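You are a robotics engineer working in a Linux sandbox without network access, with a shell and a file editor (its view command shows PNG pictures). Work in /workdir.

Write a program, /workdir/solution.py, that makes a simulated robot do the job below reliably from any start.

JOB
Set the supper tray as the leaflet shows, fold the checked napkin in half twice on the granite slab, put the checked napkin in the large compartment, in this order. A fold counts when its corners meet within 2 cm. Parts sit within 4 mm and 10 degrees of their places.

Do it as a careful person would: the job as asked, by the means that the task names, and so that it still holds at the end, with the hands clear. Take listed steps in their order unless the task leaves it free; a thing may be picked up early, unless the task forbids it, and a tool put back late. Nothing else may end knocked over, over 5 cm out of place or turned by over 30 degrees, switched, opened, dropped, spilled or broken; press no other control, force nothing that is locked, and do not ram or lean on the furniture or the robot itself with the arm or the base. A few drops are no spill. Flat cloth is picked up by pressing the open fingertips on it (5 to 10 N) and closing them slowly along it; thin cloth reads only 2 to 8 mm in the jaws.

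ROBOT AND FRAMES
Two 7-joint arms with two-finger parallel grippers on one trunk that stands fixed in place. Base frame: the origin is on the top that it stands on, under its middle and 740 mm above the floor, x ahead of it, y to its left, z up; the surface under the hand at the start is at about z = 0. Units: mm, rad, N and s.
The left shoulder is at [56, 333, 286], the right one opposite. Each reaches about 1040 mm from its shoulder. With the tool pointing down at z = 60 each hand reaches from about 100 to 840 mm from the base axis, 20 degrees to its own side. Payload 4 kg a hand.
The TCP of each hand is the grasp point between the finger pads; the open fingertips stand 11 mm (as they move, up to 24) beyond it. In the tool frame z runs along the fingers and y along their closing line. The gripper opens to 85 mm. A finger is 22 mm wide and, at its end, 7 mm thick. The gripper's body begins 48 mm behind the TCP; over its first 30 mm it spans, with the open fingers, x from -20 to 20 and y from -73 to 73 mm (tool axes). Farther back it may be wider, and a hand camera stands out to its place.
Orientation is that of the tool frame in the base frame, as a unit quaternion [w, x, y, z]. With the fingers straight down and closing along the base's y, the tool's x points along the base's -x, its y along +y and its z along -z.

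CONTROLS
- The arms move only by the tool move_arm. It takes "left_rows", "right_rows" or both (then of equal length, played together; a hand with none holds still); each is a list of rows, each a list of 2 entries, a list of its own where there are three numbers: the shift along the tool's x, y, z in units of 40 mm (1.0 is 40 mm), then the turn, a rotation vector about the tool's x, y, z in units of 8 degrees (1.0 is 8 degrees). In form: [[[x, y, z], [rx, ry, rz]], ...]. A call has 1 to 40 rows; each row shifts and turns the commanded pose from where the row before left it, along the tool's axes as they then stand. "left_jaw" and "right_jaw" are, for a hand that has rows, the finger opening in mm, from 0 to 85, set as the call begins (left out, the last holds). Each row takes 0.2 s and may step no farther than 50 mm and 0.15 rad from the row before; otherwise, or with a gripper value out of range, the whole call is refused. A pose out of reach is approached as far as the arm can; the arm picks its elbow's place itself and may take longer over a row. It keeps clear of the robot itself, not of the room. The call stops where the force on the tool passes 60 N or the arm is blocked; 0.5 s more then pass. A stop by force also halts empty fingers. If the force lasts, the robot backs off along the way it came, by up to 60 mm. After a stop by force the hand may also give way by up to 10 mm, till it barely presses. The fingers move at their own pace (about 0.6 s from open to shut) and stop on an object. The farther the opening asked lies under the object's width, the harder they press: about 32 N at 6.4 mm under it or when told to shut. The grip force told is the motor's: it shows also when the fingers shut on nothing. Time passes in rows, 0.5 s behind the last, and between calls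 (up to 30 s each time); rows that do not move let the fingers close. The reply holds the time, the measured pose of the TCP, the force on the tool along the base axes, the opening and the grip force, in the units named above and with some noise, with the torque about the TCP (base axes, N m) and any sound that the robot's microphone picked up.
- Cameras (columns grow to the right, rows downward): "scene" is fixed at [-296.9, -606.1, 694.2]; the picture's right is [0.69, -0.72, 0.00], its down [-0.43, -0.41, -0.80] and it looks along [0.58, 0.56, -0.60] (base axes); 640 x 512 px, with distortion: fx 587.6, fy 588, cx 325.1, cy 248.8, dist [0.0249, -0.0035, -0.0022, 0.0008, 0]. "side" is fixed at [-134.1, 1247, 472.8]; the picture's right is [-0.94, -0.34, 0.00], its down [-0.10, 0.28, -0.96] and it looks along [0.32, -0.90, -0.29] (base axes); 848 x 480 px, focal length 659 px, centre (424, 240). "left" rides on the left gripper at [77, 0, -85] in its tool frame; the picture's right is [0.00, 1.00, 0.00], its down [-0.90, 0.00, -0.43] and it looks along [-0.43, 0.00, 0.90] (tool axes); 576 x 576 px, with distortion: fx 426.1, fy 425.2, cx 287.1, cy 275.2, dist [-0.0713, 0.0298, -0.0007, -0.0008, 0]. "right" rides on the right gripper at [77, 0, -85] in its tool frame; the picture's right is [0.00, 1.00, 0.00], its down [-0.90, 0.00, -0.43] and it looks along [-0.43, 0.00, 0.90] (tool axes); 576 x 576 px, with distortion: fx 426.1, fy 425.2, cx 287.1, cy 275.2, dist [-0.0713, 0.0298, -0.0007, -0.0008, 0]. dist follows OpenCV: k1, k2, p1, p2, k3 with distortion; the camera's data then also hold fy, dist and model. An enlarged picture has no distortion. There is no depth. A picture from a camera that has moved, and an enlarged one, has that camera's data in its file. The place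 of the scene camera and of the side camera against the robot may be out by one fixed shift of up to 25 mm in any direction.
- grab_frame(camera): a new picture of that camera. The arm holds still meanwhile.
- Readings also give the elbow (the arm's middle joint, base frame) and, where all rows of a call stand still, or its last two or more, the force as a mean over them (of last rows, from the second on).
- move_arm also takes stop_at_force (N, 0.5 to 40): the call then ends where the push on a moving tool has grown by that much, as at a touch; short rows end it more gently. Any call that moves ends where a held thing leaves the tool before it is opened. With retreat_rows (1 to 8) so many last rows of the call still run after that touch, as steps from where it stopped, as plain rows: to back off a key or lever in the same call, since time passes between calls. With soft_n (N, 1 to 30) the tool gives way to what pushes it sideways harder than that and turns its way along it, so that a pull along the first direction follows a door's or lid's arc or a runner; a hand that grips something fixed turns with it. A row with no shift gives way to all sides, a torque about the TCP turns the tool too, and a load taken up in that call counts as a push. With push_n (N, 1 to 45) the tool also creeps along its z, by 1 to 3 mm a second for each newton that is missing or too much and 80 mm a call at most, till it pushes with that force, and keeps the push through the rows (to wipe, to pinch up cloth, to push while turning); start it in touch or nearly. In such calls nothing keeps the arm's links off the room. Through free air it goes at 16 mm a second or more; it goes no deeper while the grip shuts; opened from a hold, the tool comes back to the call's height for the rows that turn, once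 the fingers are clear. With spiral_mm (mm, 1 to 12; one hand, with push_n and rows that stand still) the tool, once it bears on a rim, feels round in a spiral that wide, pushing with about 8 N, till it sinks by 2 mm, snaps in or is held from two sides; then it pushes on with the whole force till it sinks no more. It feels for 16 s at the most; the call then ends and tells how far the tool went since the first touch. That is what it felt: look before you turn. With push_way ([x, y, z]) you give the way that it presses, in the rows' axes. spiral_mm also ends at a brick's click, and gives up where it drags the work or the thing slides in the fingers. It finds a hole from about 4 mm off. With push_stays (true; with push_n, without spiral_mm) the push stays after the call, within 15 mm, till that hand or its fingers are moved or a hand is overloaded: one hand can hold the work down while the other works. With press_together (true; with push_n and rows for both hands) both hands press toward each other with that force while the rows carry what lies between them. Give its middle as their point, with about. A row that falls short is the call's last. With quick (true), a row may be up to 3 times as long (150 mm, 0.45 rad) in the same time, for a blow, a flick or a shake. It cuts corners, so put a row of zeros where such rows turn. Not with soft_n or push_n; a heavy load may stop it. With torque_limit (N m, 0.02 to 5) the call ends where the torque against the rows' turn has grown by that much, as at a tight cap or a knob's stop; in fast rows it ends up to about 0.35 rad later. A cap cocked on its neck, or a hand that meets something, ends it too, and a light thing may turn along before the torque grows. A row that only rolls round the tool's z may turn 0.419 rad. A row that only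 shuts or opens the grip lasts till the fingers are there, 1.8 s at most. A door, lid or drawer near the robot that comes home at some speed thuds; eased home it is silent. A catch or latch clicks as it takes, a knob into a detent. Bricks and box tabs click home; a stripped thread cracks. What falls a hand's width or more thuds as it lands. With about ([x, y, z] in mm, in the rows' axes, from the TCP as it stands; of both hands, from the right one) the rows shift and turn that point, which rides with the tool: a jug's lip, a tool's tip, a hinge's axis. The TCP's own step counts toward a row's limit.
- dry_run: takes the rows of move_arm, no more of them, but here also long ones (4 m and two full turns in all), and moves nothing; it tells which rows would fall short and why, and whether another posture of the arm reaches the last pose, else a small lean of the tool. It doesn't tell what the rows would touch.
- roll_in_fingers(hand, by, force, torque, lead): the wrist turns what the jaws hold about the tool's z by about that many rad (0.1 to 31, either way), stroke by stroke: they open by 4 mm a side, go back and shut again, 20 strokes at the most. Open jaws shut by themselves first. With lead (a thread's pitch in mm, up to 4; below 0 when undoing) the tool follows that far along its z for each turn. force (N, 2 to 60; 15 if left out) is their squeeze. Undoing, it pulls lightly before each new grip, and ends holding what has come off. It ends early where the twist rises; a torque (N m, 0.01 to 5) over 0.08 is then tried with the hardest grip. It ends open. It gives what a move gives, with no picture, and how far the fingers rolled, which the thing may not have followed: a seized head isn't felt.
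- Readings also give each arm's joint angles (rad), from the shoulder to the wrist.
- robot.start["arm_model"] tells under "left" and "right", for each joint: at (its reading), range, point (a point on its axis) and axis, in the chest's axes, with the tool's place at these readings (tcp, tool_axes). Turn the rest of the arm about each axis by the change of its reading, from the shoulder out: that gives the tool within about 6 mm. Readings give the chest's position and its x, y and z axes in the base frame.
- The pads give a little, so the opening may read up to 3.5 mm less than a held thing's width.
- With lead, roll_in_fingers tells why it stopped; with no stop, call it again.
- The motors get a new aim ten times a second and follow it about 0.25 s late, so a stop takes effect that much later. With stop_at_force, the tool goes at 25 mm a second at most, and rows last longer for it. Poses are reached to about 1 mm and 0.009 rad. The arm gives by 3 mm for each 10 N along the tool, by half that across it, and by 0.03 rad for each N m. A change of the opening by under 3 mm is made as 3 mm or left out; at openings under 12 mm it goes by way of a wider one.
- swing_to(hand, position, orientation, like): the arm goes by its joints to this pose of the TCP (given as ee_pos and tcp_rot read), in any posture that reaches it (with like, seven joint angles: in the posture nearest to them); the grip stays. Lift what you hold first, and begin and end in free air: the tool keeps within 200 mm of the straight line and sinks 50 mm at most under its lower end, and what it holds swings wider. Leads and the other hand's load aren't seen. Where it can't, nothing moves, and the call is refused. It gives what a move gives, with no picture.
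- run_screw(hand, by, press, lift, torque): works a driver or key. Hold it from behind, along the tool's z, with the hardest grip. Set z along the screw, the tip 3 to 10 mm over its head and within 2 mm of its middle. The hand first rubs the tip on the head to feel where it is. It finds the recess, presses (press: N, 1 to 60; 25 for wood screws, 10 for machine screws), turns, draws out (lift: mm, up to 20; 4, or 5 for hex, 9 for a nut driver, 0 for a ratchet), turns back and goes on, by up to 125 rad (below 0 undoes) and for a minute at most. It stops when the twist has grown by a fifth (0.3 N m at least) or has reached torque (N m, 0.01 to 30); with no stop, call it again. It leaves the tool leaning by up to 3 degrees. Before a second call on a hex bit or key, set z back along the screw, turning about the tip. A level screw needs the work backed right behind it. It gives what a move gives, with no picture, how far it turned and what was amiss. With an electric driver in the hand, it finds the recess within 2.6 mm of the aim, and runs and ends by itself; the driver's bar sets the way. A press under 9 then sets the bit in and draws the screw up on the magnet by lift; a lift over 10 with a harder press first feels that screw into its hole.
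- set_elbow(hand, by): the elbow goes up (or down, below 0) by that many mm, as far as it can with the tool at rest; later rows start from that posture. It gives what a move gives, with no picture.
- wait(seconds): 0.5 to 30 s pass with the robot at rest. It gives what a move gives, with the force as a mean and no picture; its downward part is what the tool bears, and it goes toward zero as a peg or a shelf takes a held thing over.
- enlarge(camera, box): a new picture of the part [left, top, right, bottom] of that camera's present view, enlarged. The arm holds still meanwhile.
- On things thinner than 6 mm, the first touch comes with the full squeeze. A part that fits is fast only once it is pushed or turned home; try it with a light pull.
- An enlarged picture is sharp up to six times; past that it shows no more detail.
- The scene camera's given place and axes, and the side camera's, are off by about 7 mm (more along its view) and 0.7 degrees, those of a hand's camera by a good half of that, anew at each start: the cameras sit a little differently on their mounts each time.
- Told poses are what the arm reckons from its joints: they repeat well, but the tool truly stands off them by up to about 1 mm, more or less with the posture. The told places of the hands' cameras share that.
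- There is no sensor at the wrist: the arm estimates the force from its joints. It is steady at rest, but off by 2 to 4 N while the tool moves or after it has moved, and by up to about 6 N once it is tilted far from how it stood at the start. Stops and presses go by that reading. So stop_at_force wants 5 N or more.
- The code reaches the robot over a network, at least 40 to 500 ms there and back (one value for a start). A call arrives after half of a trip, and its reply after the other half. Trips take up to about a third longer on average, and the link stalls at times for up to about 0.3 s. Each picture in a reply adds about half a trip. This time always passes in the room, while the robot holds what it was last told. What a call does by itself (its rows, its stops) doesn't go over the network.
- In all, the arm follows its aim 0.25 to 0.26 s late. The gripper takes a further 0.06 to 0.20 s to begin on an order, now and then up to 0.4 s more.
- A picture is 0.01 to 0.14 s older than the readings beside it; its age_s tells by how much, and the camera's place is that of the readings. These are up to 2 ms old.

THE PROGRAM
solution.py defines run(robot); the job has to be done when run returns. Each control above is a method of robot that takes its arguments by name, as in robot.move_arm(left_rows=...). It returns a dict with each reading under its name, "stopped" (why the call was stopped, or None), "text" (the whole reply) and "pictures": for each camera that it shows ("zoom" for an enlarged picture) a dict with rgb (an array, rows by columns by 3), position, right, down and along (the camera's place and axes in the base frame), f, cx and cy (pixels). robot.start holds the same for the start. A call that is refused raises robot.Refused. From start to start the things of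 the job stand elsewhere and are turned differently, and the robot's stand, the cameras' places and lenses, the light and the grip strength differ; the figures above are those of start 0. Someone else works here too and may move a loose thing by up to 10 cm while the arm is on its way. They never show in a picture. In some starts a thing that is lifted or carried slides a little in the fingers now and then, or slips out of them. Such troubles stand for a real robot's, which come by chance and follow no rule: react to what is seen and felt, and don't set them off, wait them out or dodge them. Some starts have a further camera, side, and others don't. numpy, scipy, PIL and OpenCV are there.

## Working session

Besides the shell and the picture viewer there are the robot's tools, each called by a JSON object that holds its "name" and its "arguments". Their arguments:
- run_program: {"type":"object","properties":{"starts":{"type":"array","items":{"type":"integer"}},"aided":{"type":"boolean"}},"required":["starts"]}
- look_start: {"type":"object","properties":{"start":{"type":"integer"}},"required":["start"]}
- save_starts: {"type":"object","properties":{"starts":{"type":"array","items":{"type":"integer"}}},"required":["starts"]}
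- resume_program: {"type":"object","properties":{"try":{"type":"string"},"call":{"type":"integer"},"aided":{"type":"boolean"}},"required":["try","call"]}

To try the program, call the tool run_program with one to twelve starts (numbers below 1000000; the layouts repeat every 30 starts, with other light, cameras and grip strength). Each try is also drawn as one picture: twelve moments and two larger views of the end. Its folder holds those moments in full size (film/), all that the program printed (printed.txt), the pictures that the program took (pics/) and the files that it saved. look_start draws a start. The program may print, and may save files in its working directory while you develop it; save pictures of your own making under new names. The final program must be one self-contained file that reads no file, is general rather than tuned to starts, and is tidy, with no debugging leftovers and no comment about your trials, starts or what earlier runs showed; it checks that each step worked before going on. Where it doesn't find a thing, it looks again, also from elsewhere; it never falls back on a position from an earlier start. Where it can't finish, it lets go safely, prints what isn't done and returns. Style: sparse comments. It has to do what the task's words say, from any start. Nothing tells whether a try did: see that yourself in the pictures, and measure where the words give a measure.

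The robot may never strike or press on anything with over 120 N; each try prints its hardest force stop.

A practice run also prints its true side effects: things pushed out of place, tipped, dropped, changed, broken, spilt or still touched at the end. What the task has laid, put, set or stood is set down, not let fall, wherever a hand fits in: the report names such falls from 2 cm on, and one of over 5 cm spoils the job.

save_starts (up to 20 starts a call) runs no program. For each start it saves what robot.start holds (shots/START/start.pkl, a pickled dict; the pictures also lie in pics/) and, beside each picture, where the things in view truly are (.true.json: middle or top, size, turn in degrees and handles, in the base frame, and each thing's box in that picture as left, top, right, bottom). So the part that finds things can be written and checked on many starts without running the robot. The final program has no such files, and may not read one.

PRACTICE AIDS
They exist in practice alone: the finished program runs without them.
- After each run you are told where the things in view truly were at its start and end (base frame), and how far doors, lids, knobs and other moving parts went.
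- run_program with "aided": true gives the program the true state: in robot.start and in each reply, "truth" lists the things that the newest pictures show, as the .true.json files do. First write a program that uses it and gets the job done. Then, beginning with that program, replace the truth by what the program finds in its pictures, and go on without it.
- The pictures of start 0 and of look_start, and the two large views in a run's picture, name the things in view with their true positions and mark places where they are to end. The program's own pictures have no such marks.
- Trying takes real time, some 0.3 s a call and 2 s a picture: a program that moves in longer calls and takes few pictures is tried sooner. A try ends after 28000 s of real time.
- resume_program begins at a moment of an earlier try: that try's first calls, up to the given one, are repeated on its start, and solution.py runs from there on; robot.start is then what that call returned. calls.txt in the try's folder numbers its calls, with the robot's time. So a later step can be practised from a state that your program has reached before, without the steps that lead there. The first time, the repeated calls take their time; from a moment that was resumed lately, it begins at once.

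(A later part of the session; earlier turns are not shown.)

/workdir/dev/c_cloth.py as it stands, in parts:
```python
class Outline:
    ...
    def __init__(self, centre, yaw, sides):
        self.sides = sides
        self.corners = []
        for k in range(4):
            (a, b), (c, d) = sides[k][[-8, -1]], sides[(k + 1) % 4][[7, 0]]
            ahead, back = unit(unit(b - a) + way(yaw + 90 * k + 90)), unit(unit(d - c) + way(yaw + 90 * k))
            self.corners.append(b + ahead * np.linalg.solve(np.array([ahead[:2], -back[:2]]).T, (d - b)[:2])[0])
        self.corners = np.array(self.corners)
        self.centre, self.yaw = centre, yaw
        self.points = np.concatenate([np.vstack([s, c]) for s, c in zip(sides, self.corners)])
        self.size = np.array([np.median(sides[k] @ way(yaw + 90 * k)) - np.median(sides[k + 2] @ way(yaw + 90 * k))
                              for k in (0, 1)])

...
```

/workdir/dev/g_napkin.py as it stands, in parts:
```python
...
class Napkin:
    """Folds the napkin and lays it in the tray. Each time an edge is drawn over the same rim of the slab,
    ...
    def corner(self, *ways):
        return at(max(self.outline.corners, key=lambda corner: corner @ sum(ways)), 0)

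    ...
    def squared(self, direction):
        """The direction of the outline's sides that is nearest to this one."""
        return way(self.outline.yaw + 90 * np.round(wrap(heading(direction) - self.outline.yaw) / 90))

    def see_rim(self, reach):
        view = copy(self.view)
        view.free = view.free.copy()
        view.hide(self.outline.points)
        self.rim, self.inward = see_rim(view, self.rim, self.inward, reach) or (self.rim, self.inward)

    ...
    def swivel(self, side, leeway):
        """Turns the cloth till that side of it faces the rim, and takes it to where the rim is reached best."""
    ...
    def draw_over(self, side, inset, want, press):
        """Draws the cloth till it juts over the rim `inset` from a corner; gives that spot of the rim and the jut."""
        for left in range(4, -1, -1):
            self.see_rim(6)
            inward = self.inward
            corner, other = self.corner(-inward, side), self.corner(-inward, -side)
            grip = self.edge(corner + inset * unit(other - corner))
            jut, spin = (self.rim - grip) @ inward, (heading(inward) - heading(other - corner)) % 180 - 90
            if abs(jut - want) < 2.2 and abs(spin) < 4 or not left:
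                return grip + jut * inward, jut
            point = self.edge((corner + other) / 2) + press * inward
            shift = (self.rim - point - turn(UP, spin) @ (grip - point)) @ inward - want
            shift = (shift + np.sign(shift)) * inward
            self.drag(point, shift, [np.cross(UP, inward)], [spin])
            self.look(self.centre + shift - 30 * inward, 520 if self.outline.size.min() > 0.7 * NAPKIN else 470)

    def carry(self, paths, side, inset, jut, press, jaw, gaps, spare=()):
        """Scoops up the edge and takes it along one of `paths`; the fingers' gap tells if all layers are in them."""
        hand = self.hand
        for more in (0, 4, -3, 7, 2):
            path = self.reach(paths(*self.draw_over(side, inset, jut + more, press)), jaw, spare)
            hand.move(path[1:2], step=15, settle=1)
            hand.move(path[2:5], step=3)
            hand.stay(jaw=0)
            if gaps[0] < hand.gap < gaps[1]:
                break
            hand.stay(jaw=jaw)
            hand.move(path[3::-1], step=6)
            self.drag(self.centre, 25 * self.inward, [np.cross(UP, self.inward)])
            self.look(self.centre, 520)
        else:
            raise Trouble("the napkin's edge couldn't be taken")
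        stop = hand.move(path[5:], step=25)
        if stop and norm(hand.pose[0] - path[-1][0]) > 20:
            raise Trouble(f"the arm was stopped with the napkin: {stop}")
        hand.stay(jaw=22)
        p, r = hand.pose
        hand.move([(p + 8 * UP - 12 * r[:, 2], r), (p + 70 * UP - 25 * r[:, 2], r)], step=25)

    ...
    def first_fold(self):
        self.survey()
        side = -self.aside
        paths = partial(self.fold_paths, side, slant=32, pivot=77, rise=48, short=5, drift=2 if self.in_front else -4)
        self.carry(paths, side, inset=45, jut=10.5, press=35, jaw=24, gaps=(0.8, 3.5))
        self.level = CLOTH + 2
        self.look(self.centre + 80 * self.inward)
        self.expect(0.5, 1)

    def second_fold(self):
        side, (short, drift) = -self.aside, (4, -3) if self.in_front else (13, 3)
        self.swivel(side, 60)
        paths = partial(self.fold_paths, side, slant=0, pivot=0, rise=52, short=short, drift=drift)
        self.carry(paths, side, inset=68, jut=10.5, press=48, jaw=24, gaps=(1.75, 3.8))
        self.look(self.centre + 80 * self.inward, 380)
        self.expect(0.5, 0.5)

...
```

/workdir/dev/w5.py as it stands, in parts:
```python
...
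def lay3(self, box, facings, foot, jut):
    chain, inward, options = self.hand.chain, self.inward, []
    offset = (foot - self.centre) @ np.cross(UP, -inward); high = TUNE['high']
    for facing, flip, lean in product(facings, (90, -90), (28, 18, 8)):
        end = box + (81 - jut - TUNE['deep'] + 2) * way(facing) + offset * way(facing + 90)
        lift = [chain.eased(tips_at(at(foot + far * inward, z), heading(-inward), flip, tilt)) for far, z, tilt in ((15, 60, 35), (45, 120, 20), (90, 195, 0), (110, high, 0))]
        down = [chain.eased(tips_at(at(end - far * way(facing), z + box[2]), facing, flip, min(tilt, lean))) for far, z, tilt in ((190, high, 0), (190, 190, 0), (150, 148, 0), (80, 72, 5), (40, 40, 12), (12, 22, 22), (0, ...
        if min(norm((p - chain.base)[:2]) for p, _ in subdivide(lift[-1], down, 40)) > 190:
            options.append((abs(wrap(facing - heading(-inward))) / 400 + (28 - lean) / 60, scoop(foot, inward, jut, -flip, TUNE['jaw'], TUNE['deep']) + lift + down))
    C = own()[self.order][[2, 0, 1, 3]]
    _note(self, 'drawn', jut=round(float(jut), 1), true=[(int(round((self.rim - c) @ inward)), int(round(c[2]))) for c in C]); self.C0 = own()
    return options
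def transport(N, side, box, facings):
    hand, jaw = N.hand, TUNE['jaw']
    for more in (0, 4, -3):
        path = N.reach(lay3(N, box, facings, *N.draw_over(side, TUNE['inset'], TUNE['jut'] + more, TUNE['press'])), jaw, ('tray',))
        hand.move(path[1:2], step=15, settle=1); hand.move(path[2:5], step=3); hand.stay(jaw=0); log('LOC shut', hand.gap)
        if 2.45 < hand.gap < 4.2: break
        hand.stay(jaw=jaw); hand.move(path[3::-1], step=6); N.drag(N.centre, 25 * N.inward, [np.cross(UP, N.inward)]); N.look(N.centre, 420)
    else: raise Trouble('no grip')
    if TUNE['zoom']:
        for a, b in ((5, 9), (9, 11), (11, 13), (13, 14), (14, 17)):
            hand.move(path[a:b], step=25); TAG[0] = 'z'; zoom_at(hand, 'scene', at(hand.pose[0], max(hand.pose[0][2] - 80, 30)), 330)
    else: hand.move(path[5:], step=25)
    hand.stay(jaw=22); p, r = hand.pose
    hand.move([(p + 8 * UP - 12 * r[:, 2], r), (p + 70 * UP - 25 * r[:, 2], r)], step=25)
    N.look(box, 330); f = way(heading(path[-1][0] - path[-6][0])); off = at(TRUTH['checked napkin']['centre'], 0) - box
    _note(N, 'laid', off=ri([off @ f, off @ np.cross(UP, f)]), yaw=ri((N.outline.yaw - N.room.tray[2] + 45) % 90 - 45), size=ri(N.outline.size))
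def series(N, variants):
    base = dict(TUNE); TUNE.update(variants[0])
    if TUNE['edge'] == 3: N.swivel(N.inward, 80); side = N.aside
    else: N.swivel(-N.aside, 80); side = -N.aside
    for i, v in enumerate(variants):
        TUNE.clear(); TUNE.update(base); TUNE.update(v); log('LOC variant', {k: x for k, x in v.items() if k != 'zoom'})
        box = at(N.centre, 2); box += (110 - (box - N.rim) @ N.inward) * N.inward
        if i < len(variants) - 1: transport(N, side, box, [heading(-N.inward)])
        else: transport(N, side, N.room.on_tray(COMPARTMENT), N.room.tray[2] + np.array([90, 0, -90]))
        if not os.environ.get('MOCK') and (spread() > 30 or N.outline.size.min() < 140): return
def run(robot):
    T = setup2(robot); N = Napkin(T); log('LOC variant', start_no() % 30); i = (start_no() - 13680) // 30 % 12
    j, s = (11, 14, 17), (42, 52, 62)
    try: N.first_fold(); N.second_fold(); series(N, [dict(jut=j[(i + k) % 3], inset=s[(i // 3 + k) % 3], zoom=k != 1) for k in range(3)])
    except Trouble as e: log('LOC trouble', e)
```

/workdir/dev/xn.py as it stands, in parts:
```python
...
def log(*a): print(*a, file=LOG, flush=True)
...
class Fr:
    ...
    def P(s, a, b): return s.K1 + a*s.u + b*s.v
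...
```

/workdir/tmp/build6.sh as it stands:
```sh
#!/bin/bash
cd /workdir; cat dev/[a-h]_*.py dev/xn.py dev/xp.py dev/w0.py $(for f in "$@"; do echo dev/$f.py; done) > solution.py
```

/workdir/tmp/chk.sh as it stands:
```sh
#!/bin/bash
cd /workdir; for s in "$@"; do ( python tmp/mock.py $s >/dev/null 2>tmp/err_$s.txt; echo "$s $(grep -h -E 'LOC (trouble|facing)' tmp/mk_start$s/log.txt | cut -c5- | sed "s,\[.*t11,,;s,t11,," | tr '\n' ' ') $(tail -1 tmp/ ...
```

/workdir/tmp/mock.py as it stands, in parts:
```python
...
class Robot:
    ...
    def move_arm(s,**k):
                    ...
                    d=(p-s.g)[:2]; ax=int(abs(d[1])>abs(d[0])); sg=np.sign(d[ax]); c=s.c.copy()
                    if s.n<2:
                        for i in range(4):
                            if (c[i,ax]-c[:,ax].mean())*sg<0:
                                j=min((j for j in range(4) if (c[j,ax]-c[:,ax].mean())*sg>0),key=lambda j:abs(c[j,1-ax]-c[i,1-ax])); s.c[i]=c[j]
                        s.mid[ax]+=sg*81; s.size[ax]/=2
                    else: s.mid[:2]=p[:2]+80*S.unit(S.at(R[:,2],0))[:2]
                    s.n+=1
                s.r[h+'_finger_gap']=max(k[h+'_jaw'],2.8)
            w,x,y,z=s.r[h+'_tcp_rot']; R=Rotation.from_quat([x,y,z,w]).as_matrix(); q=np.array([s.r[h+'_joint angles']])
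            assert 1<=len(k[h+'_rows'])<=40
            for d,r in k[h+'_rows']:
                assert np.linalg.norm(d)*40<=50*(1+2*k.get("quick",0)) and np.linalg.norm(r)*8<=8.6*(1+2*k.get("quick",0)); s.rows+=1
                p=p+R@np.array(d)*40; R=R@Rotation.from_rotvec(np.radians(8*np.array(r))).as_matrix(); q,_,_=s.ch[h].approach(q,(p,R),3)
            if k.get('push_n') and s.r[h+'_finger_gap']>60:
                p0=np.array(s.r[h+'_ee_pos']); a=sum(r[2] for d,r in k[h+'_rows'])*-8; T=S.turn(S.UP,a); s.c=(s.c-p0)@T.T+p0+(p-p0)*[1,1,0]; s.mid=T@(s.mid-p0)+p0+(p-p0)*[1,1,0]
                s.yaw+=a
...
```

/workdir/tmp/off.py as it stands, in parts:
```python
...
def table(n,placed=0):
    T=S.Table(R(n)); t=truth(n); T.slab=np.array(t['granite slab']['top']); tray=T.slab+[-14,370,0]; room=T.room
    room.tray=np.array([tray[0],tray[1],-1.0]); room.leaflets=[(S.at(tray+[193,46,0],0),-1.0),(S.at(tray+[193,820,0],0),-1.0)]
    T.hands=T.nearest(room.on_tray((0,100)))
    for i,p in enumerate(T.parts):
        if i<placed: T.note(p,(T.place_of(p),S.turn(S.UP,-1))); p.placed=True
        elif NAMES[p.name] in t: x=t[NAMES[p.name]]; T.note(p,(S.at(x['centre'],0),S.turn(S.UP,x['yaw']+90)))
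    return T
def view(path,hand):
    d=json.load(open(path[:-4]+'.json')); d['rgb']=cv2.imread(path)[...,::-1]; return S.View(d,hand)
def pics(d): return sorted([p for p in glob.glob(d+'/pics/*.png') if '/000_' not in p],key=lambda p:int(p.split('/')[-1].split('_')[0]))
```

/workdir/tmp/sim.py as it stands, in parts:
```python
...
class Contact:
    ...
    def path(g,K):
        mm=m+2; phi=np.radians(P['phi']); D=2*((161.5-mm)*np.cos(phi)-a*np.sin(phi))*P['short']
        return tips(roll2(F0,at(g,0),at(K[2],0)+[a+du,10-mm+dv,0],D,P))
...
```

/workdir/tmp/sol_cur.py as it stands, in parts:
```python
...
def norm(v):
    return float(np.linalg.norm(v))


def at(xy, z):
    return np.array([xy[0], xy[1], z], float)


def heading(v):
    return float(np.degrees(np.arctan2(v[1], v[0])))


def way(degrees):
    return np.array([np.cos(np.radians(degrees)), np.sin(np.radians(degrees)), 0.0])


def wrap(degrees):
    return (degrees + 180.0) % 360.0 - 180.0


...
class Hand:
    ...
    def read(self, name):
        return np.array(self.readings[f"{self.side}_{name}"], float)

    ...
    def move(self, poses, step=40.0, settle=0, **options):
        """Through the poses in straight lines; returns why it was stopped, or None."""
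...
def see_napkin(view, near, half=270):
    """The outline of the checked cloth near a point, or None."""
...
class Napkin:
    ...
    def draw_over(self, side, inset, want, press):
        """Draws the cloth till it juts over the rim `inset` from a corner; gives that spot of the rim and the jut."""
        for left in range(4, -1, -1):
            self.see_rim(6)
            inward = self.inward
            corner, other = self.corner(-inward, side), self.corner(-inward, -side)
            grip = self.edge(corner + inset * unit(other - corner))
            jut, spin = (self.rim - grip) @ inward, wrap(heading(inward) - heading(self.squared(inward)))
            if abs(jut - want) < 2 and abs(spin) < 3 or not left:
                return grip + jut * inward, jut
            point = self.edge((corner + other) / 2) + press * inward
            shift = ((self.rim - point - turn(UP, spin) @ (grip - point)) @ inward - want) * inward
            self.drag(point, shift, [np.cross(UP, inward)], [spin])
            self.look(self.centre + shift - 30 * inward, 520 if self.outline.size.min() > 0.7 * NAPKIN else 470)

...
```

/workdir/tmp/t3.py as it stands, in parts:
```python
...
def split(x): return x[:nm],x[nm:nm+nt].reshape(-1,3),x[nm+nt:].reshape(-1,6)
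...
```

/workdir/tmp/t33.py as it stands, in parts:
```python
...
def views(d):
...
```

```bash
cd /workdir; cat tmp/tagm.py; for d in 059_start14203 058_start13924 059_start14284; do python - <<E
import json,pickle,numpy as np
np.set_printoptions(precision=1,suppress=True,linewidth=200)
print('$d')
f=open('runs/$d/views.pkl','rb'); i=0
while True:
    try: v=pickle.load(f)
    except EOFError: break
    C=np.array(v['truth']['checked napkin']['own_corners'])
    if i>2 and i<11: print(i,v['tag'],v['call'],C.round().astype(int).tolist())
    i+=1
E
done
```

```text
import sys,glob,pickle,cv2,numpy as np; sys.path.insert(0,'/workdir/tmp'); from mont import mont
run,cols,size=sys.argv[1],int(sys.argv[2]),int(sys.argv[3]); tags=sys.argv[4].split(','); only=sys.argv[5:]; ims=[];lb=[]
for d in sorted(glob.glob('/workdir/runs/%s_*'%run),key=lambda d:int(d.split('start')[1])):
    if only and not any(d.endswith(o) for o in only): continue
    V=[]
    with open(d+'/views.pkl','rb') as f:
        while True:
            try: V.append(pickle.load(f))
            except EOFError: break
    P=[p for p in sorted(glob.glob(d+'/pics/*.png'),key=lambda p:int(p.split('/')[-1].split('_')[0])) if '/000_' not in p]; Hd=[p for p in P if p.endswith(('left.png','right.png'))]; Z=[p for p in P if p.endswith('zoom.png')]
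    for t in tags:
        fs=[Z[int(t[1:])]] if t[0]=='#' and int(t[1:])<len(Z) else Z if t=='zoom' else [p for p,v in zip(Hd,V) if v['tag']==t]
        for p in fs:
            im=cv2.imread(p); h,w=im.shape[:2]; im=im[:,(w-h)//2:(w+h)//2] if w>h else im[:440,68:508] if t not in('shut','held','lift','c-shut') else im
            ims.append(cv2.resize(im,(size,size),interpolation=cv2.INTER_AREA)); lb.append(d.split('start')[1]+' '+t)
mont(ims,'/workdir/tmp/m1.png',cols,1,lb)
059_start14203
3 flat 9 [[244, -33, 9], [237, -357, 9], [560, -370, 9], [567, -47, 9]]
4 flat 16 [[240, -81, 9], [238, -405, 8], [561, -412, 9], [561, -89, 9]]
5 one 27 [[234, -79, 9], [240, -81, 11], [561, -85, 10], [556, -86, 9]]
6 one 34 [[319, -388, 9], [322, -382, 11], [343, -67, 9], [345, -72, 9]]
7 one 41 [[318, -414, 3], [322, -409, 10], [344, -88, 9], [346, -93, 9]]
8 one 43 [[318, -414, 3], [322, -409, 10], [344, -88, 9], [346, -93, 9]]
9 two 52 [[354, -68, 10], [356, -71, 9], [345, -93, 9], [344, -100, 9]]
10 one 59 [[318, -368, 10], [321, -364, 9], [343, -373, 9], [350, -374, 9]]
058_start13924
3 flat 10 [[209, -422, 9], [202, -746, 9], [525, -759, 9], [532, -436, 9]]
4 flat 19 [[162, -422, 4], [167, -746, 8], [490, -747, 9], [485, -425, 9]]
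5 flat 26 [[161, -423, 3], [165, -746, 8], [488, -747, 9], [483, -425, 9]]
6 flat 28 [[161, -423, 3], [165, -746, 8], [488, -747, 9], [483, -425, 9]]
7 flat 35 [[161, -423, 3], [163, -745, 8], [486, -748, 9], [483, -425, 9]]
8 one 44 [[493, -423, 10], [486, -745, 10], [486, -749, 9], [483, -425, 9]]
9 one 51 [[519, -733, 9], [228, -753, 10], [237, -761, 9], [518, -720, 9]]
10 one 58 [[481, -761, 9], [158, -741, 10], [164, -751, 9], [487, -742, 9]]
059_start14284
3 flat 10 [[209, -422, 9], [202, -746, 9], [525, -759, 9], [532, -436, 9]]
4 flat 17 [[163, -422, 5], [165, -746, 8], [488, -750, 9], [486, -428, 9]]
5 flat 24 [[163, -422, 5], [164, -745, 8], [488, -750, 9], [486, -428, 9]]
6 flat 31 [[163, -422, 4], [163, -745, 8], [486, -750, 9], [485, -428, 9]]
7 one 42 [[497, -426, 9], [488, -747, 10], [486, -751, 9], [485, -427, 9]]
8 one 49 [[518, -732, 9], [234, -756, 10], [230, -755, 9], [517, -718, 9]]
9 one 56 [[491, -746, 9], [168, -746, 10], [167, -746, 9], [490, -732, 9]]
10 two 65 [[493, -748, 9], [489, -749, 9], [487, -747, 11], [491, -733, 9]]
```

```bash
cd /workdir/tmp; sed -n 1,75p ../dev/b_view.py
```

```text
class View:
    """A picture from a hand's camera, with the camera's place and lens."""

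    def __init__(self, picture, hand):
        self.hand = hand
        self.rgb = np.ascontiguousarray(picture["rgb"], np.uint8)
        axes = np.array([picture["right"], picture["down"], picture["along"]], float)
        self.told = np.array(picture["position"], float), Rotation.from_matrix(axes.T).as_matrix()
        self.focal = np.array([picture["f"], picture.get("fy", picture["f"])], float)
        self.centre = np.array([picture["cx"], picture["cy"]], float) - 0.5
        self.dist = np.array(picture.get("dist", np.zeros(5)), float)
        self.seat(hand.mount)
        self.free = np.ones(self.rgb.shape[:2], np.uint8)
        for box in hand_boxes(hand.gap)[:7]:
            corners = (np.array(list(product(*box))) - CAMERA) @ CAMERA_AXES
            self.hide(corners @ self.told[1].T + self.told[0], 9)
        self.free = cv2.erode(self.free, disc(1), borderValue=0)

    def hide(self, points, margin=4):
        """Leaves out what a convex body covers."""
        if ((points - self.position) @ self.axes[:, 2]).min() > 5:
            hull = cv2.convexHull(self.project(points).astype(np.int32))
            cv2.fillConvexPoly(self.free, hull, 0)
            cv2.polylines(self.free, [hull], True, 0, 2 * margin)

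    def seat(self, mount):
        """Corrects the told place by a shift and a turn (degrees) in the camera's axes."""
        self.position = self.told[0] + self.told[1] @ mount[:3]
        self.axes = self.told[1] @ Rotation.from_rotvec(np.radians(mount[3:])).as_matrix()

    def project(self, points):
        local = (np.asarray(points, float) - self.position) @ self.axes
        xy = local[..., :2] / np.maximum(local[..., 2:], 1.0)
        x, y = xy[..., 0], xy[..., 1]
        r2 = np.minimum(x * x + y * y, 1.6)
        k1, k2, p1, p2, k3 = self.dist
        radial = 1 + r2 * (k1 + r2 * (k2 + r2 * k3))
        bent = np.stack([x * radial + 2 * p1 * x * y + p2 * (r2 + 2 * x * x),
                         y * radial + 2 * p2 * x * y + p1 * (r2 + 2 * y * y)], axis=-1)
        return np.clip(bent * self.focal + self.centre, -9999, 9999)

    def rays(self, pixels):
        flat = ((np.asarray(pixels, float) - self.centre) / self.focal).reshape(-1, 1, 2)
        xy = cv2.undistortPoints(flat, np.eye(3), self.dist).reshape(np.shape(pixels))
        return np.concatenate([xy, np.ones_like(xy[..., :1])], axis=-1) @ self.axes.T

    def locate(self, pixels, z):
        """Where the pixels' rays meet the level z."""
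        rays = self.rays(pixels)
        return self.position + rays * ((z - self.position[2]) / np.minimum(rays[..., 2:], -1e-3))

    def sample(self, points, image=None):
        image = self.rgb if image is None else image
        pixels = self.project(points).astype(np.float32)
        return cv2.remap(image, pixels[..., 0], pixels[..., 1], cv2.INTER_LINEAR)

    def colours(self, blur=0.6):
        return cv2.GaussianBlur(self.rgb.astype(np.float32), (0, 0), blur) + 1

    def balanced(self, blur=0.6):
        """The colours as shares of the table's."""
        return self.colours(blur) / self.hand.wood

    def across(self, points, normals, axis=UP):
        """The pixels of edges that lie square to `axis`, and their normals in the picture."""
        pixels = self.project(points)
        tangents = self.project(points + np.cross(axis, normals)) - pixels
        across = tangents[:, ::-1] * [1, -1] / np.maximum(np.linalg.norm(tangents, axis=1), 1e-6)[:, None]
        return pixels, across * np.sign(np.sum((self.project(points + normals) - pixels) * across, axis=1))[:, None]


def hues(rgb):
    """Red against green and green against blue."""
```

```bash
cd /workdir/tmp; cat > u2.py <<'E'
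from off import *
def views(d):
    V=[]
    with open(d+'/views.pkl','rb') as f:
        while True:
            try: V.append(pickle.load(f))
            except EOFError: break
    return V,[p for p in pics(d) if p.endswith(('left.png','right.png'))]
def load(d,i,T,V,P):
    H=[h for h in T.hands if h.side==V[i]['side']][0]; H.mount,H.wood=V[i]['mount'],V[i]['wood']; p,r=V[i]['pose']
    x,y,z,w=S.Rotation.from_matrix(r).as_quat(); H.readings[H.side+'_ee_pos']=p; H.readings[H.side+'_tcp_rot']=[w,x,y,z]; H.readings[H.side+'_finger_gap']=V[i]['gap']
    return H,view(P[i],H)
if __name__=='__main__':
  for d in sorted(glob.glob('/workdir/runs/05[89]_*')):
    n=int(d.split('start')[1]); T=table(n); V,P=views(d); N=S.Napkin(T); out=[]
    for i in range(3,min(8,len(V))):
        if V[i]['tag']!='flat': break
        N.hand,N.view=load(d,i,T,V,P); t=V[i]['truth']['checked napkin']; N.outline=S.see_napkin(N.view,S.at(t['centre'],9.5))
        if i==3:
            front=T.slab[1]<-550; N.inward=S.way(V[i]['tray'][2]+(0 if front else 90)); N.rim=N.centre-193*N.inward; N.aside=S.way(89 if front else -1); true=S.way(-1 if front else 89); rim=S.at(T.slab,0)-193*true
        N.see_rim(32 if i==3 else 6); C=np.array(t['own_corners']); c,o=N.corner(-N.inward,-N.aside),N.corner(-N.inward,N.aside)
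        tc,to=(min(C,key=lambda k:S.norm((k-x)[:2])) for x in (c,o))
        out.append('rim %.1f %.1f° c %s %s j %.0f/%.0f'%((N.rim-rim)@true,S.heading(N.inward)-S.heading(true),(c-tc)[:2].round().astype(int),(o-to)[:2].round().astype(int),(rim-tc)@true,(rim-to)@true))
    print(n,n%30,' | '.join(out))
E
python u2.py
```

```text
13681 1 rim -2.2 0.4° c [-1 -2] [ 1 -2] j -27/-28 | rim -2.2 0.4° c [ 0 -2] [1 0] j 14/18
13713 3 rim -2.3 0.0° c [-2 -1] [ 1 -1] j -27/-28 | rim -2.3 0.0° c [-1 -2] [2 0] j 14/18
13763 23 rim 0.7 0.1° c [-1 -1] [1 0] j -38/-30 | rim 0.7 0.1° c [-1 -1] [ 0 -1] j 12/11
13770 0 rim -0.7 0.4° c [ 0 -2] [ 1 -1] j -38/-30 | rim -0.7 0.4° c [ 1 -2] [2 0] j 13/11 | rim -0.7 0.4° c [1 0] [3 0] j 13/11
13802 2 rim -1.5 0.5° c [-3 -2] [ 0 -2] j -37/-30 | rim -1.5 0.5° c [-1 -2] [2 0] j 15/8
13843 13 rim 1.3 0.0° c [-2  0] [ 0 -2] j -38/-31 | rim 1.3 0.0° c [-2  1] [1 0] j 9/7 | rim 1.3 0.0° c [-2  1] [1 1] j 9/7 | rim 1.3 0.0° c [-2  1] [1 1] j 11/10 | rim 1.3 0.0° c [-2  1] [1 0] j 11/10
13867 7 rim -1.1 0.4° c [-1 -3] [ 2 -1] j -38/-30 | rim -1.1 0.4° c [-1 -2] [1 0] j 10/11
13896 6 rim -2.3 0.2° c [-2 -2] [ 1 -2] j -27/-28 | rim -2.3 0.2° c [-1 -4] [ 0 -2] j 13/17
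13924 4 rim -1.3 0.4° c [-1 -1] [ 1 -1] j -27/-28 | rim -1.3 0.4° c [ 0 -1] [ 1 -2] j 8/19 | rim -1.3 0.4° c [ 0 -2] [ 2 -1] j 10/20 | rim -1.3 0.4° c [ 0 -2] [1 0] j 10/20 | rim -1.3 0.4° c [ 1 -1] [2 0] j 12/20
13961 11 rim -2.2 -0.3° c [-2 -2] [ 0 -4] j -38/-30 | rim -2.2 -0.3° c [-1  0] [ 0 -2] j 12/11 | rim -2.2 -0.3° c [-2 -1] [-1 -3] j 12/11
13985 5 rim -1.7 0.5° c [-1 -1] [ 0 -1] j -27/-28 | rim -1.7 0.5° c [ 0 -2] [ 0 -1] j 12/17
14018 8 rim -1.3 0.1° c [-3 -1] [ 1 -2] j -37/-30 | rim -1.3 0.1° c [-1 -1] [ 1 -1] j 11/8
14041 1 rim -2.2 0.3° c [-1  0] [ 1 -1] j -27/-28 | rim -2.2 0.3° c [-1 -1] [ 2 -1] j 14/19
14073 3 rim -2.9 0.4° c [-2 -1] [ 0 -2] j -27/-28 | rim -2.9 0.4° c [ 0 -2] [-1 -1] j 10/17 | rim -2.9 0.4° c [-1 -3] [-1 -2] j 13/17
14123 23 rim -0.9 0.1° c [ 1 -2] [ 3 -2] j -38/-30 | rim -0.9 0.1° c [ 0 -1] [2 0] j 12/9
14130 0 rim -0.6 -0.2° c [0 1] [ 3 -2] j -38/-30 | rim -0.6 -0.2° c [1 0] [ 3 -3] j 12/9
14162 2 rim -0.9 0.0° c [-2  0] [ 1 -2] j -37/-30 | rim -0.9 0.0° c [-2 -1] [ 0 -2] j 13/10
14203 13 rim 1.2 0.1° c [-1  1] [ 2 -1] j -38/-31 | rim 1.2 0.1° c [-1  1] [ 1 -1] j 10/11
14227 7 rim 0.2 -0.2° c [-2  1] [ 1 -2] j -38/-30 | rim 0.2 -0.2° c [-2  3] [ 0 -1] j 10/11 | rim 0.2 -0.2° c [-3  1] [-1 -1] j 10/11
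14256 6 rim -1.0 0.5° c [-1 -2] [ 1 -2] j -27/-28 | rim -1.0 0.5° c [ 1 -3] [ 0 -2] j 11/18
14284 4 rim -1.0 0.1° c [-1  1] [2 1] j -27/-28 | rim -1.0 0.1° c [ 0 -1] [ 1 -1] j 10/18 | rim -1.0 0.1° c [ 1 -1] [3 0] j 11/18 | rim -1.0 0.1° c [ 1 -1] [3 0] j 12/18
14321 11 rim -1.2 0.8° c [ 0 -4] [ 3 -1] j -38/-30 | rim -1.2 0.8° c [ 1 -3] [5 0] j 12/7
14345 5 rim -1.4 0.3° c [-1 -1] [ 1 -1] j -27/-28 | rim -1.4 0.3° c [ 1 -2] [ 0 -1] j 15/15
14378 8 rim -1.7 0.3° c [-1 -1] [ 2 -3] j -37/-30 | rim -1.7 0.3° c [-1 -3] [ 1 -1] j 12/9
```

```bash
cd /workdir; ls -la --time-style=+%H:%M dev/*.py | awk '{print $6,$7}' | sort | tr '\n' ' '; for d in $(ls runs | cut -c1-3 | uniq); do f=$(ls -d runs/${d}_* | head -1); echo -n "$d@$(date -r $f +%H:%M) "; done; grep -l "straddle\|pinch" dev/*.py | tr '\n' ' '; grep -n "COMPARTMENT\|compartment" dev/[x-z]*.py | cut -c1-140
```

```text
01:32 dev/x1.py 01:39 dev/x2.py 01:39 dev/xlib.py 01:42 dev/kin_test.py 01:45 dev/x3.py 01:51 dev/x4.py 01:56 dev/x5.py 02:18 dev/x6.py 02:26 dev/x7.py 02:30 dev/x8.py 02:40 dev/x9.py 02:40 dev/xl.py 02:49 dev/x10.py 03:02 dev/x11.py 03:19 dev/xm.py 03:20 dev/x12.py 03:40 dev/x13.py 03:54 dev/x14.py 04:04 dev/x15.py 04:20 dev/x16.py 04:52 dev/x17.py 05:08 dev/x18.py 05:24 dev/x19.py 05:36 dev/x20.py 06:05 dev/x21.py 06:46 dev/x22.py 07:19 dev/b_view.py 07:37 dev/d_parts.py 07:43 dev/e_setting.py 07:59 dev/y1.py 09:02 dev/y2.py 09:34 dev/y3.py 09:49 dev/y4.py 09:55 dev/y0.py 09:55 dev/y5.py 09:55 dev/yq.py 10:05 dev/y6.py 10:25 dev/c_cloth.py 10:25 dev/z1.py 10:52 dev/z2.py 11:03 dev/z3.py 11:21 dev/z4.py 11:27 dev/z5.py 12:16 dev/z0.py 12:44 dev/v1.py 12:44 dev/z6.py 13:10 dev/a_motion.py 13:10 dev/f_table.py 13:10 dev/h_run.py 13:10 dev/w0.py 13:10 dev/w1.py 13:10 dev/xp.py 13:49 dev/w2.py 14:06 dev/w3.py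 14:35 dev/xn.py 15:06 dev/g_napkin.py 15:06 dev/w4.py 15:27 dev/w5.py 003@01:29 004@01:36 005@01:41 006@01:49 007@01:54 008@01:58 009@02:22 010@02:29 011@02:36 012@02:42 013@02:57 014@03:08 015@03:24 016@03:46 017@03:58 018@04:12 019@04:42 020@05:02 021@05:17 022@05:31 023@05:37 024@05:56 025@06:10 026@06:52 027@07:11 028@07:33 029@07:54 030@08:07 031@09:13 032@09:27 033@09:40 034@09:47 035@09:59 036@10:17 037@10:30 038@10:37 039@10:47 040@10:57 041@11:01 042@11:06 043@11:20 044@11:26 045@11:37 046@11:46 047@12:04 048@12:07 049@12:27 050@12:40 051@12:59 052@13:31 053@14:04 054@14:21 055@14:27 056@14:47 057@15:02 058@15:16 059@15:42 dev/x10.py dev/x11.py dev/x12.py dev/x14.py dev/x15.py dev/x16.py dev/x17.py dev/x18.py dev/x19.py dev/x2.py dev/x5.py dev/x6.py dev/x7.py dev/x8.py dev/xl.py dev/xlib.py dev/xm.py dev/xn.py dev/y0.py dev/y2.py dev/y6.py dev/yq.py dev/z3.py dev/z4.py dev/y0.py:64:    n = -G.v; n2 = way(T.room.tray[2] + 90); box = T.room.on_tray(COMPARTMENT); edge = at(O.edge(O.centre, G.v), 0); L = 160 - 
dev/z0.py:19:    if tag == 'end': k['off'] = ri((at(TRUTH['checked napkin']['centre'], 0) - N.room.on_tray(COMPARTMENT))[:2])
```

```bash
cd /workdir; cat dev/x5.py dev/x8.py | cut -c1-260; sed -n 1,200p dev/y2.py | cut -c1-260; cat dev/y6.py | cut -c1-260
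```

```text
def run(robot):
    H = Hand(robot, dict(robot.start), 'right'); s = start_no()
    C = nap(H); NL, NR, FR, FL = C; mid = C.mean(0)
    ey = unit(FL-FR); ex = unit(FR-NR)
    cd, jaw, inset, h, t0, t = {3: (88, 20, 7, 45, 0, 55), 4: (88, 14, 4, 50, 0, 55), 5: (88, 28, 4, 45, 0, 55), 33: (-2, 24, 8, 45, 0, 70), 34: (-2, 24, 6, 60, -35, 75), 35: (-2, 16, 4, 35, 0, 70)}[s]
    g = (FR+NR)/2 + inset*ey; e = (FL+NL)/2 - 10*ey
    pts = [(0, 0, t0), (h*0.25, h*0.55, t0 + (t-t0)*0.6), (h*0.9, h, t), (130, h, t), (930, h, t), (1000, 18, min(t, 50))]
    opts = [(0, profile(g, e, tool(yaw), pts)) for yaw in ((cd+90, cd-90) if cd > 45 else (cd-90,))]
    if cd < 45: opts = [(0, profile(g, e, tool(cd+90), pts))]
    W = opts[best(H, opts)][1]
    goto(H, W, jaw=jaw, safe=130)
    pinch(H, g, W[0][1], jaw, 7, 9.5 + 11*abs(np.sin(np.radians(t0))))
    pic(H)
    H.move(W[1:3], step=15); pic(H); nap(H, 'mid')
    H.move(W[3:4], step=20); nap(H, 'mid')
    H.move(W[4:], step=30)
    H.stay(1, jaw=22)
    p, R = H.pose
    H.move([(p - 25*R[:, 2], R), (p - 25*R[:, 2] + 70*UP, R)], step=25)
    C = overview(H, mid, 'one')
VAR = [(35, 28, 14, 45, 45), (45, 28, 14, 45, 45), (55, 28, 14, 45, 45), (65, 28, 14, 45, 45), (45, 28, 22, 45, 45), (45, 28, 14, 45, 28),
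       (55, 34, 14, 45, 28), (45, 28, 14, 25, 28), (55, 24, 14, 45, 28), (45, 34, 14, 45, 45)]
VAR2 = [(45, 20, 20, 45, 40), (60, 15, 20, 45, 40), (75, 0, 25, 45, 45), (45, 25, 30, 45, 45), (30, 20, 20, 45, 40)]
def release(H):
    H.stay(1, jaw=22)
    p, R = H.pose
    H.move([(p - 25*R[:, 2], R), (p - 25*R[:, 2] + 70*UP, R)], step=25)
def run(robot):
    H = Hand(robot, dict(robot.start), 'right'); s = start_no()
    C = np.array([[209, -634, 9], [202, -958, 9], [525, -972, 9], [532, -648, 9.]]); mid = C.mean(0)
    i = (s//30) % 10; log('variant', VAR[i], VAR2[i % 5])
    NL, NR, FR, FL = C
    K1, K2 = NR, FR; u = unit(K2-K1); v = np.cross(UP, u); L = 323
    a, phi1, h, tilt, rise = VAR[i]
    centre = K1 + a*u + 13*v
    opts = [(0, roll2(K1 - 20*v, u, v, L, (a, 33), phi1, h, tilt, f, 0.6, 1, rise=rise, zend=10)) for f in (90, -90)]
    W = opts[best(H, opts)][1]
    goto(H, W, jaw=36, safe=130)
    pinch(H, centre, W[0][1], 36, 7, 9.5)
    def note(tag):
        t = truth(H, 'checked napkin'); c = np.array(t['own_corners'])
        log('LOC', tag, local(c[[1, 2, 0, 3]], K1, u, v), t['top_z'], t['lies_open']); return c
    H.move(W[1:7], step=25); pic(H); note('b')
    H.move(W[7:], step=25); pic(H); note('c')
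    release(H)
    overview(H, mid, 'one'); c = note('end')
    a, phi1, h, tilt, rise = VAR2[i % 5]
    k1 = c[3].copy(); v2 = unit(at(c[0] - c[3], 0)); u2 = np.cross(UP, v2)
    centre = k1 + a*u2 + 13*v2
    opts = [(0, roll2(k1 - 20*v2, u2, v2, L, (a, 33), phi1, h, tilt, f, 0.0, 0.5, rise=rise, zend=16)) for f in (90, -90)]
    W = opts[best(H, opts)][1]
    goto(H, W, jaw=36, safe=130)
    pinch(H, centre, W[0][1], 36, 7, 11.5)
    H.move(W[1:7], step=25); pic(H); note('b')
    H.move(W[7:], step=25); pic(H); note('c')
    release(H)
    overview(H, at(mid + 80*v, 0), 'two'); c = note('two')
GV = [(30, 40, 4, 2, 0, 7), (30, 40, 3, 0, 'S', 7), (30, 44, -4, 3.5, 0, 7), (35, 70, 8, 0, 'S', 7), (30, 40, -4, 3, 'S', 10), (30, 56, 4, 2, 'S', 10),
      (130, 44, 2, 0, 'S', 7), (30, 50, -6, 5, 1, 10), (45, 50, 16, 0, 'S', 10), (30, 36, 3, 1.5, 'S', 4), (80, 44, 4, 2, 'S', 7), (30, 80, 10, 0, 0, 10)]
def tilted(H, inner, hd, flip, jaw, dh, force, z):
    t = -np.degrees(np.arcsin(dh/jaw)); pinch(H, track5([(inner - jaw/2*way(hd), -dh/2, hd, t)], flip, z)[0], jaw, force)
def run(robot):
    T = setup2(robot); H, order = config(T); i = (start_no()//30) % 12; log('LOC variant', i)
    F, O, ok = fold1(T, H, order, -1, -8)
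    if not ok: return
    for n in range(8):
        k = (i + 5*n) % 12; a, jaw, over, dh, still, force = GV[k]; end = (n + 1) % 2
        M, N, u2, v2 = strip_frame(F, O, end); G = Fr(M + 158*u2, -u2, v2, [F.order[j] for j in ((1, 0, 3, 2) if end else (0, 1, 2, 3))]); G.K1 = at(own()[G.order[2]], 0)
        inner = at(O.edge(G.P(a, 0), v2), 0) + (jaw + over)*v2; L0 = loc(G)
        b = H.easiest([(0, pre(track5([(inner - jaw/2*v2, 0, heading(v2), 0)], f, 12)), f) for f in (90, -90)], jaw, spare=SP)
        if b is None: log('LOC unreachable'); continue
        H.travel(b[1], jaw=jaw)
        if still == 'S': tilted(H, inner, heading(v2), b[2], jaw, dh, force, 12)
        else: pinch2(H, G, inner, heading(v2), b[2], jaw, dh, force, still, 12)
        gap = H.gap; L1 = loc(G); p, R = H.pose; H.move([(p + 40*UP + 12*v2, R)], step=20); shot(H, 'lift'); L2 = loc(G); gap2 = H.gap
        back = v2*(0 if still == 1 else jaw/2); H.move([(p + 3*UP, R)], step=20); H.stay(1, jaw=jaw); H.move([(p + 60*UP, R)], step=25)
        O = see(T, H, F.P(150, 220), 470, 'one', 12); L3 = loc(G); d = lambda L: (L[0] - L[2])[:2].round().astype(int).tolist()
        log('LOC try', k, GV[k], 'n', n, 'gap', gap, gap2, 'z', L2[[0, 2], 2], 'pair', d(L0), d(L3), 'slide', round(L1[3, 1] - L0[3, 1]))
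PS = [{}, dict(phi=30), dict(phi=30, short=1.15), dict(h=45), dict(h=10, rise=30), dict(k=1), dict(k=0.3, last=-30), dict(step=48), dict(step=10), dict(roll=15), dict(roll=-15), dict(bulge=15)]
def run(robot):
    T = setup2(robot); i = (start_no()//30) % 12; H, order = (T.hands[1], [1, 2, 0, 3]) if T.slab[1] < -700 else (T.hands[0], [3, 2, 0, 1]); a = (74, 74, 95)[i % 3]; jaw = 36; log('LOC variant', a, order)
    O = see(T, H, T.slab, 520, 'flat', 9.5); F = frame_of(O, order); inner = at(O.edge(F.P(a, 0), F.v), 0) + jaw*F.v; g = inner - jaw/2*F.v; m = (inner - F.K1) @ F.v + 2
    def plan(P, t, fl):
        phi = np.radians(P['phi']); D = 2*((161.5 - m)*np.cos(phi) - a*np.sin(phi))*P['short']
        return track5(roll2(F, g, F.K[2] + (a - 5)*F.u + (-12 - m)*F.v, D, dict(P, tilt=t[0], tend=t[1])), fl, 9.5)
    TL = ((38, 30), (38, 10), (30, 10), (22, 10), (14, 0))
    _, W, fl, t = H.easiest([(0.03*(70 - sum(t)), pre(plan(BASE, t, f)), f, t) for t in TL for f in (90, -90)], jaw, spare=SP)
    H.travel(W, jaw=jaw); pinch(H, W[1], jaw); L0 = errs(F, 'shut', gap=H.gap, t=t); p0 = H.pose
    for n in range(8):
        k = (2*(i % 6) + 5*n) % 12; P = dict(BASE, **PS[k])
        t = next((t for t in TL if feasible(H, plan(P, t, fl)[1:])), None)
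        if t is None: log('LOC try', k, 'unreachable'); continue
        W = plan(P, t, fl); stop = H.move(W[1:], step=P['step']); L = loc(F); zoom_at(H, 'scene', at(F.P(161, 200), 10), 520)
        H.move(W[-2:0:-1] + [(p0[0] + 3*UP, p0[1])], step=25); B = loc(F); r = lambda x: x[:2].round().astype(int).tolist()
        log('LOC try', k, t, r(L[0] - L[2]), r(L[1] - L[3]), 'back', r(B[0] - L0[0]), r(B[1] - L0[1]), r(B[3] - L0[3]), stop or '')
        if H.gap < 1: break
```

```bash
cd /workdir; python - <<'E'
import glob,re,collections
r={'one':[], 'two':[]}
for d in sorted(glob.glob('runs/04[4-9]_*')+glob.glob('runs/05[0-9]_*')):
    try: L=[l for l in open(d+'/log.txt') if l.startswith('LOC')]
    except: continue
    g=[]
    for l in L:
        w=l.split()
        if w[1]=='shut':
            try: g.append(float(w[2]))
            except: pass
        if w[1] in('one','two') and g:
            v=re.findall(r'\[(-?\d+), (-?\d+)\]',l.split('{')[0])
            e=max((int(a)**2+int(b)**2)**.5 for a,b in v) if w[1]=='one' else int(l.split('sp ')[1].split()[0]) if 'sp ' in l else 999
            r[w[1]].append((g[-1],round(e),g[:-1],d[5:8])); g=[]
for k in r:
    by=collections.defaultdict(list)
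    for g,e,p,d in r[k]: by[g].append(str(e)+(str(p) if p else ''))
    print(k)
    for g in sorted(by): print('  ',g,' '.join(by[g]))
E
```

```text
one
   1.4 9
   1.5 8 9 9 7 10 8 8 6 9 10 8 5
   1.6 8 20 9 8 9 6 9 9 6 9 12 8
   1.7 8 6 9 6 6 9 7
two
   1.9 13 15 23 8 13 13 9 14 16 10 10
   2.0 10 9 9 6 11 9 9 25 9 13 12 18 13
   2.1 9 8 9 12 8 11
   2.2 11
   2.5 34
```

```bash
cd /workdir; python - <<'E'
s=open('dev/c_cloth.py').read()
s=s.replace("""        self.sides = sides
        self.corners = []
""","""        slopes = [np.polyfit(s @ way(yaw + 90 * k + 90), s @ way(yaw + 90 * k), 1)[0] for k, s in enumerate(sides)]
        yaw -= np.degrees(np.average(slopes, weights=[len(s) ** 2 for s in sides]))
        self.sides, self.corners = sides, []
""")
open('dev/c_cloth.py','w').write(s)
s=open('dev/g_napkin.py').read()
s=s.replace("(heading(inward) - heading(other - corner)) % 180 - 90\n            if abs(jut - want) < 2.2 and abs(spin) < 4 or not left:","wrap(heading(inward) - heading(self.squared(inward)))\n            if abs(jut - want) < 2.2 and abs(spin) < 3.2 or not left:")
s=s.replace("short=5, drift=2 if self.in_front else -4)","short=short, drift=drift)")
s=s.replace("""        side = -self.aside
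        paths = partial(self.fold_paths, side, slant=32""","""        side, (short, drift) = -self.aside, (8, 1) if self.in_front else (3, -5)
        paths = partial(self.fold_paths, side, slant=32""")
s=s.replace("gaps=(0.8, 3.5)","gaps=(1.1, 1.95)")
s=s.replace("side, (short, drift) = -self.aside, (4, -3) if self.in_front else (13, 3)","side, (short, drift) = self.aside, (8, 0) if self.in_front else (18, 0)")
s=s.replace("inset=68, jut=10.5, press=48, jaw=24, gaps=(1.75, 3.8)","inset=68, jut=13.5, press=48, jaw=24, gaps=(1.75, 2.38)")
s=s.replace("""            if gaps[0] < hand.gap < gaps[1]:
                break""","""            if gaps[0] < hand.gap < gaps[1] + (tries > 1):
                break""")
s=s.replace("for more in (0, 4, -3, 7, 2):","for tries, more in enumerate((0, 2, -2, 5, 0)):")
open('dev/g_napkin.py','w').write(s)
s=open('dev/w5.py').read()
s=s.replace("[[2, 0, 1, 3]]","[[3, 1, 0, 2]]").replace("edge=4)","edge=3)").replace("N.swivel(N.inward, 80); side = N.aside","N.swivel(N.inward, 80); side = -N.aside")
s=s.replace("2.45 < hand.gap < 4.2","2.45 < hand.gap < 3.55").replace("for more in (0, 4, -3):","for more in (0, 2, -2):")
s=s.replace("j, s = (11, 14, 17), (42, 52, 62)","j, s = (10, 13), (56, 66)").replace("[dict(jut=j[(i + k) % 3], inset=s[(i // 3 + k) % 3], zoom=k != 1) for k in range(3)]","[dict(jut=j[(i + k) % 2], inset=s[(i // 2 + k) % 2], deep=14) for k in range(2)]")
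s=s.replace("    else: hand.move(path[5:], step=25)\n","    else: hand.move(path[5:], step=25)\n    log('LOC shut', hand.gap)\n")
open('dev/w5.py','w').write(s)
E
bash tmp/build6.sh w5; bash tmp/chk.sh 14401 14433 14483 14490 14522 14563 14587
```

```text
14401 trouble the napkin doesn't lie as it should, it measures 80 by 322 mm  
14433 trouble the napkin doesn't lie as it should, it measures 81 by 322 mm  
14483 trouble the napkin is out of reach  
14490 trouble the napkin is out of reach  
14563 trouble the napkin is out of reach  
14522 trouble the napkin is out of reach  
14587 trouble the napkin is out of reach  
```

```bash
cd /workdir; sed -i "s/max(k\[h+'_jaw'\],2.8)/max(k[h+'_jaw'],(1.6,2.0,2.9)[min(s.n,2)])/" tmp/mock.py; bash tmp/chk.sh 14401 14433 14483 14490 14522 14563 14587
```

```text
14401 facing 179 facing -91  
14433 facing 179 facing -91  
14483 facing -91 facing -90  
14490 facing -91 facing -91  
14522 facing -91 facing -91  
14563 facing -91 facing -91  
14587 facing -91 facing -90  
```

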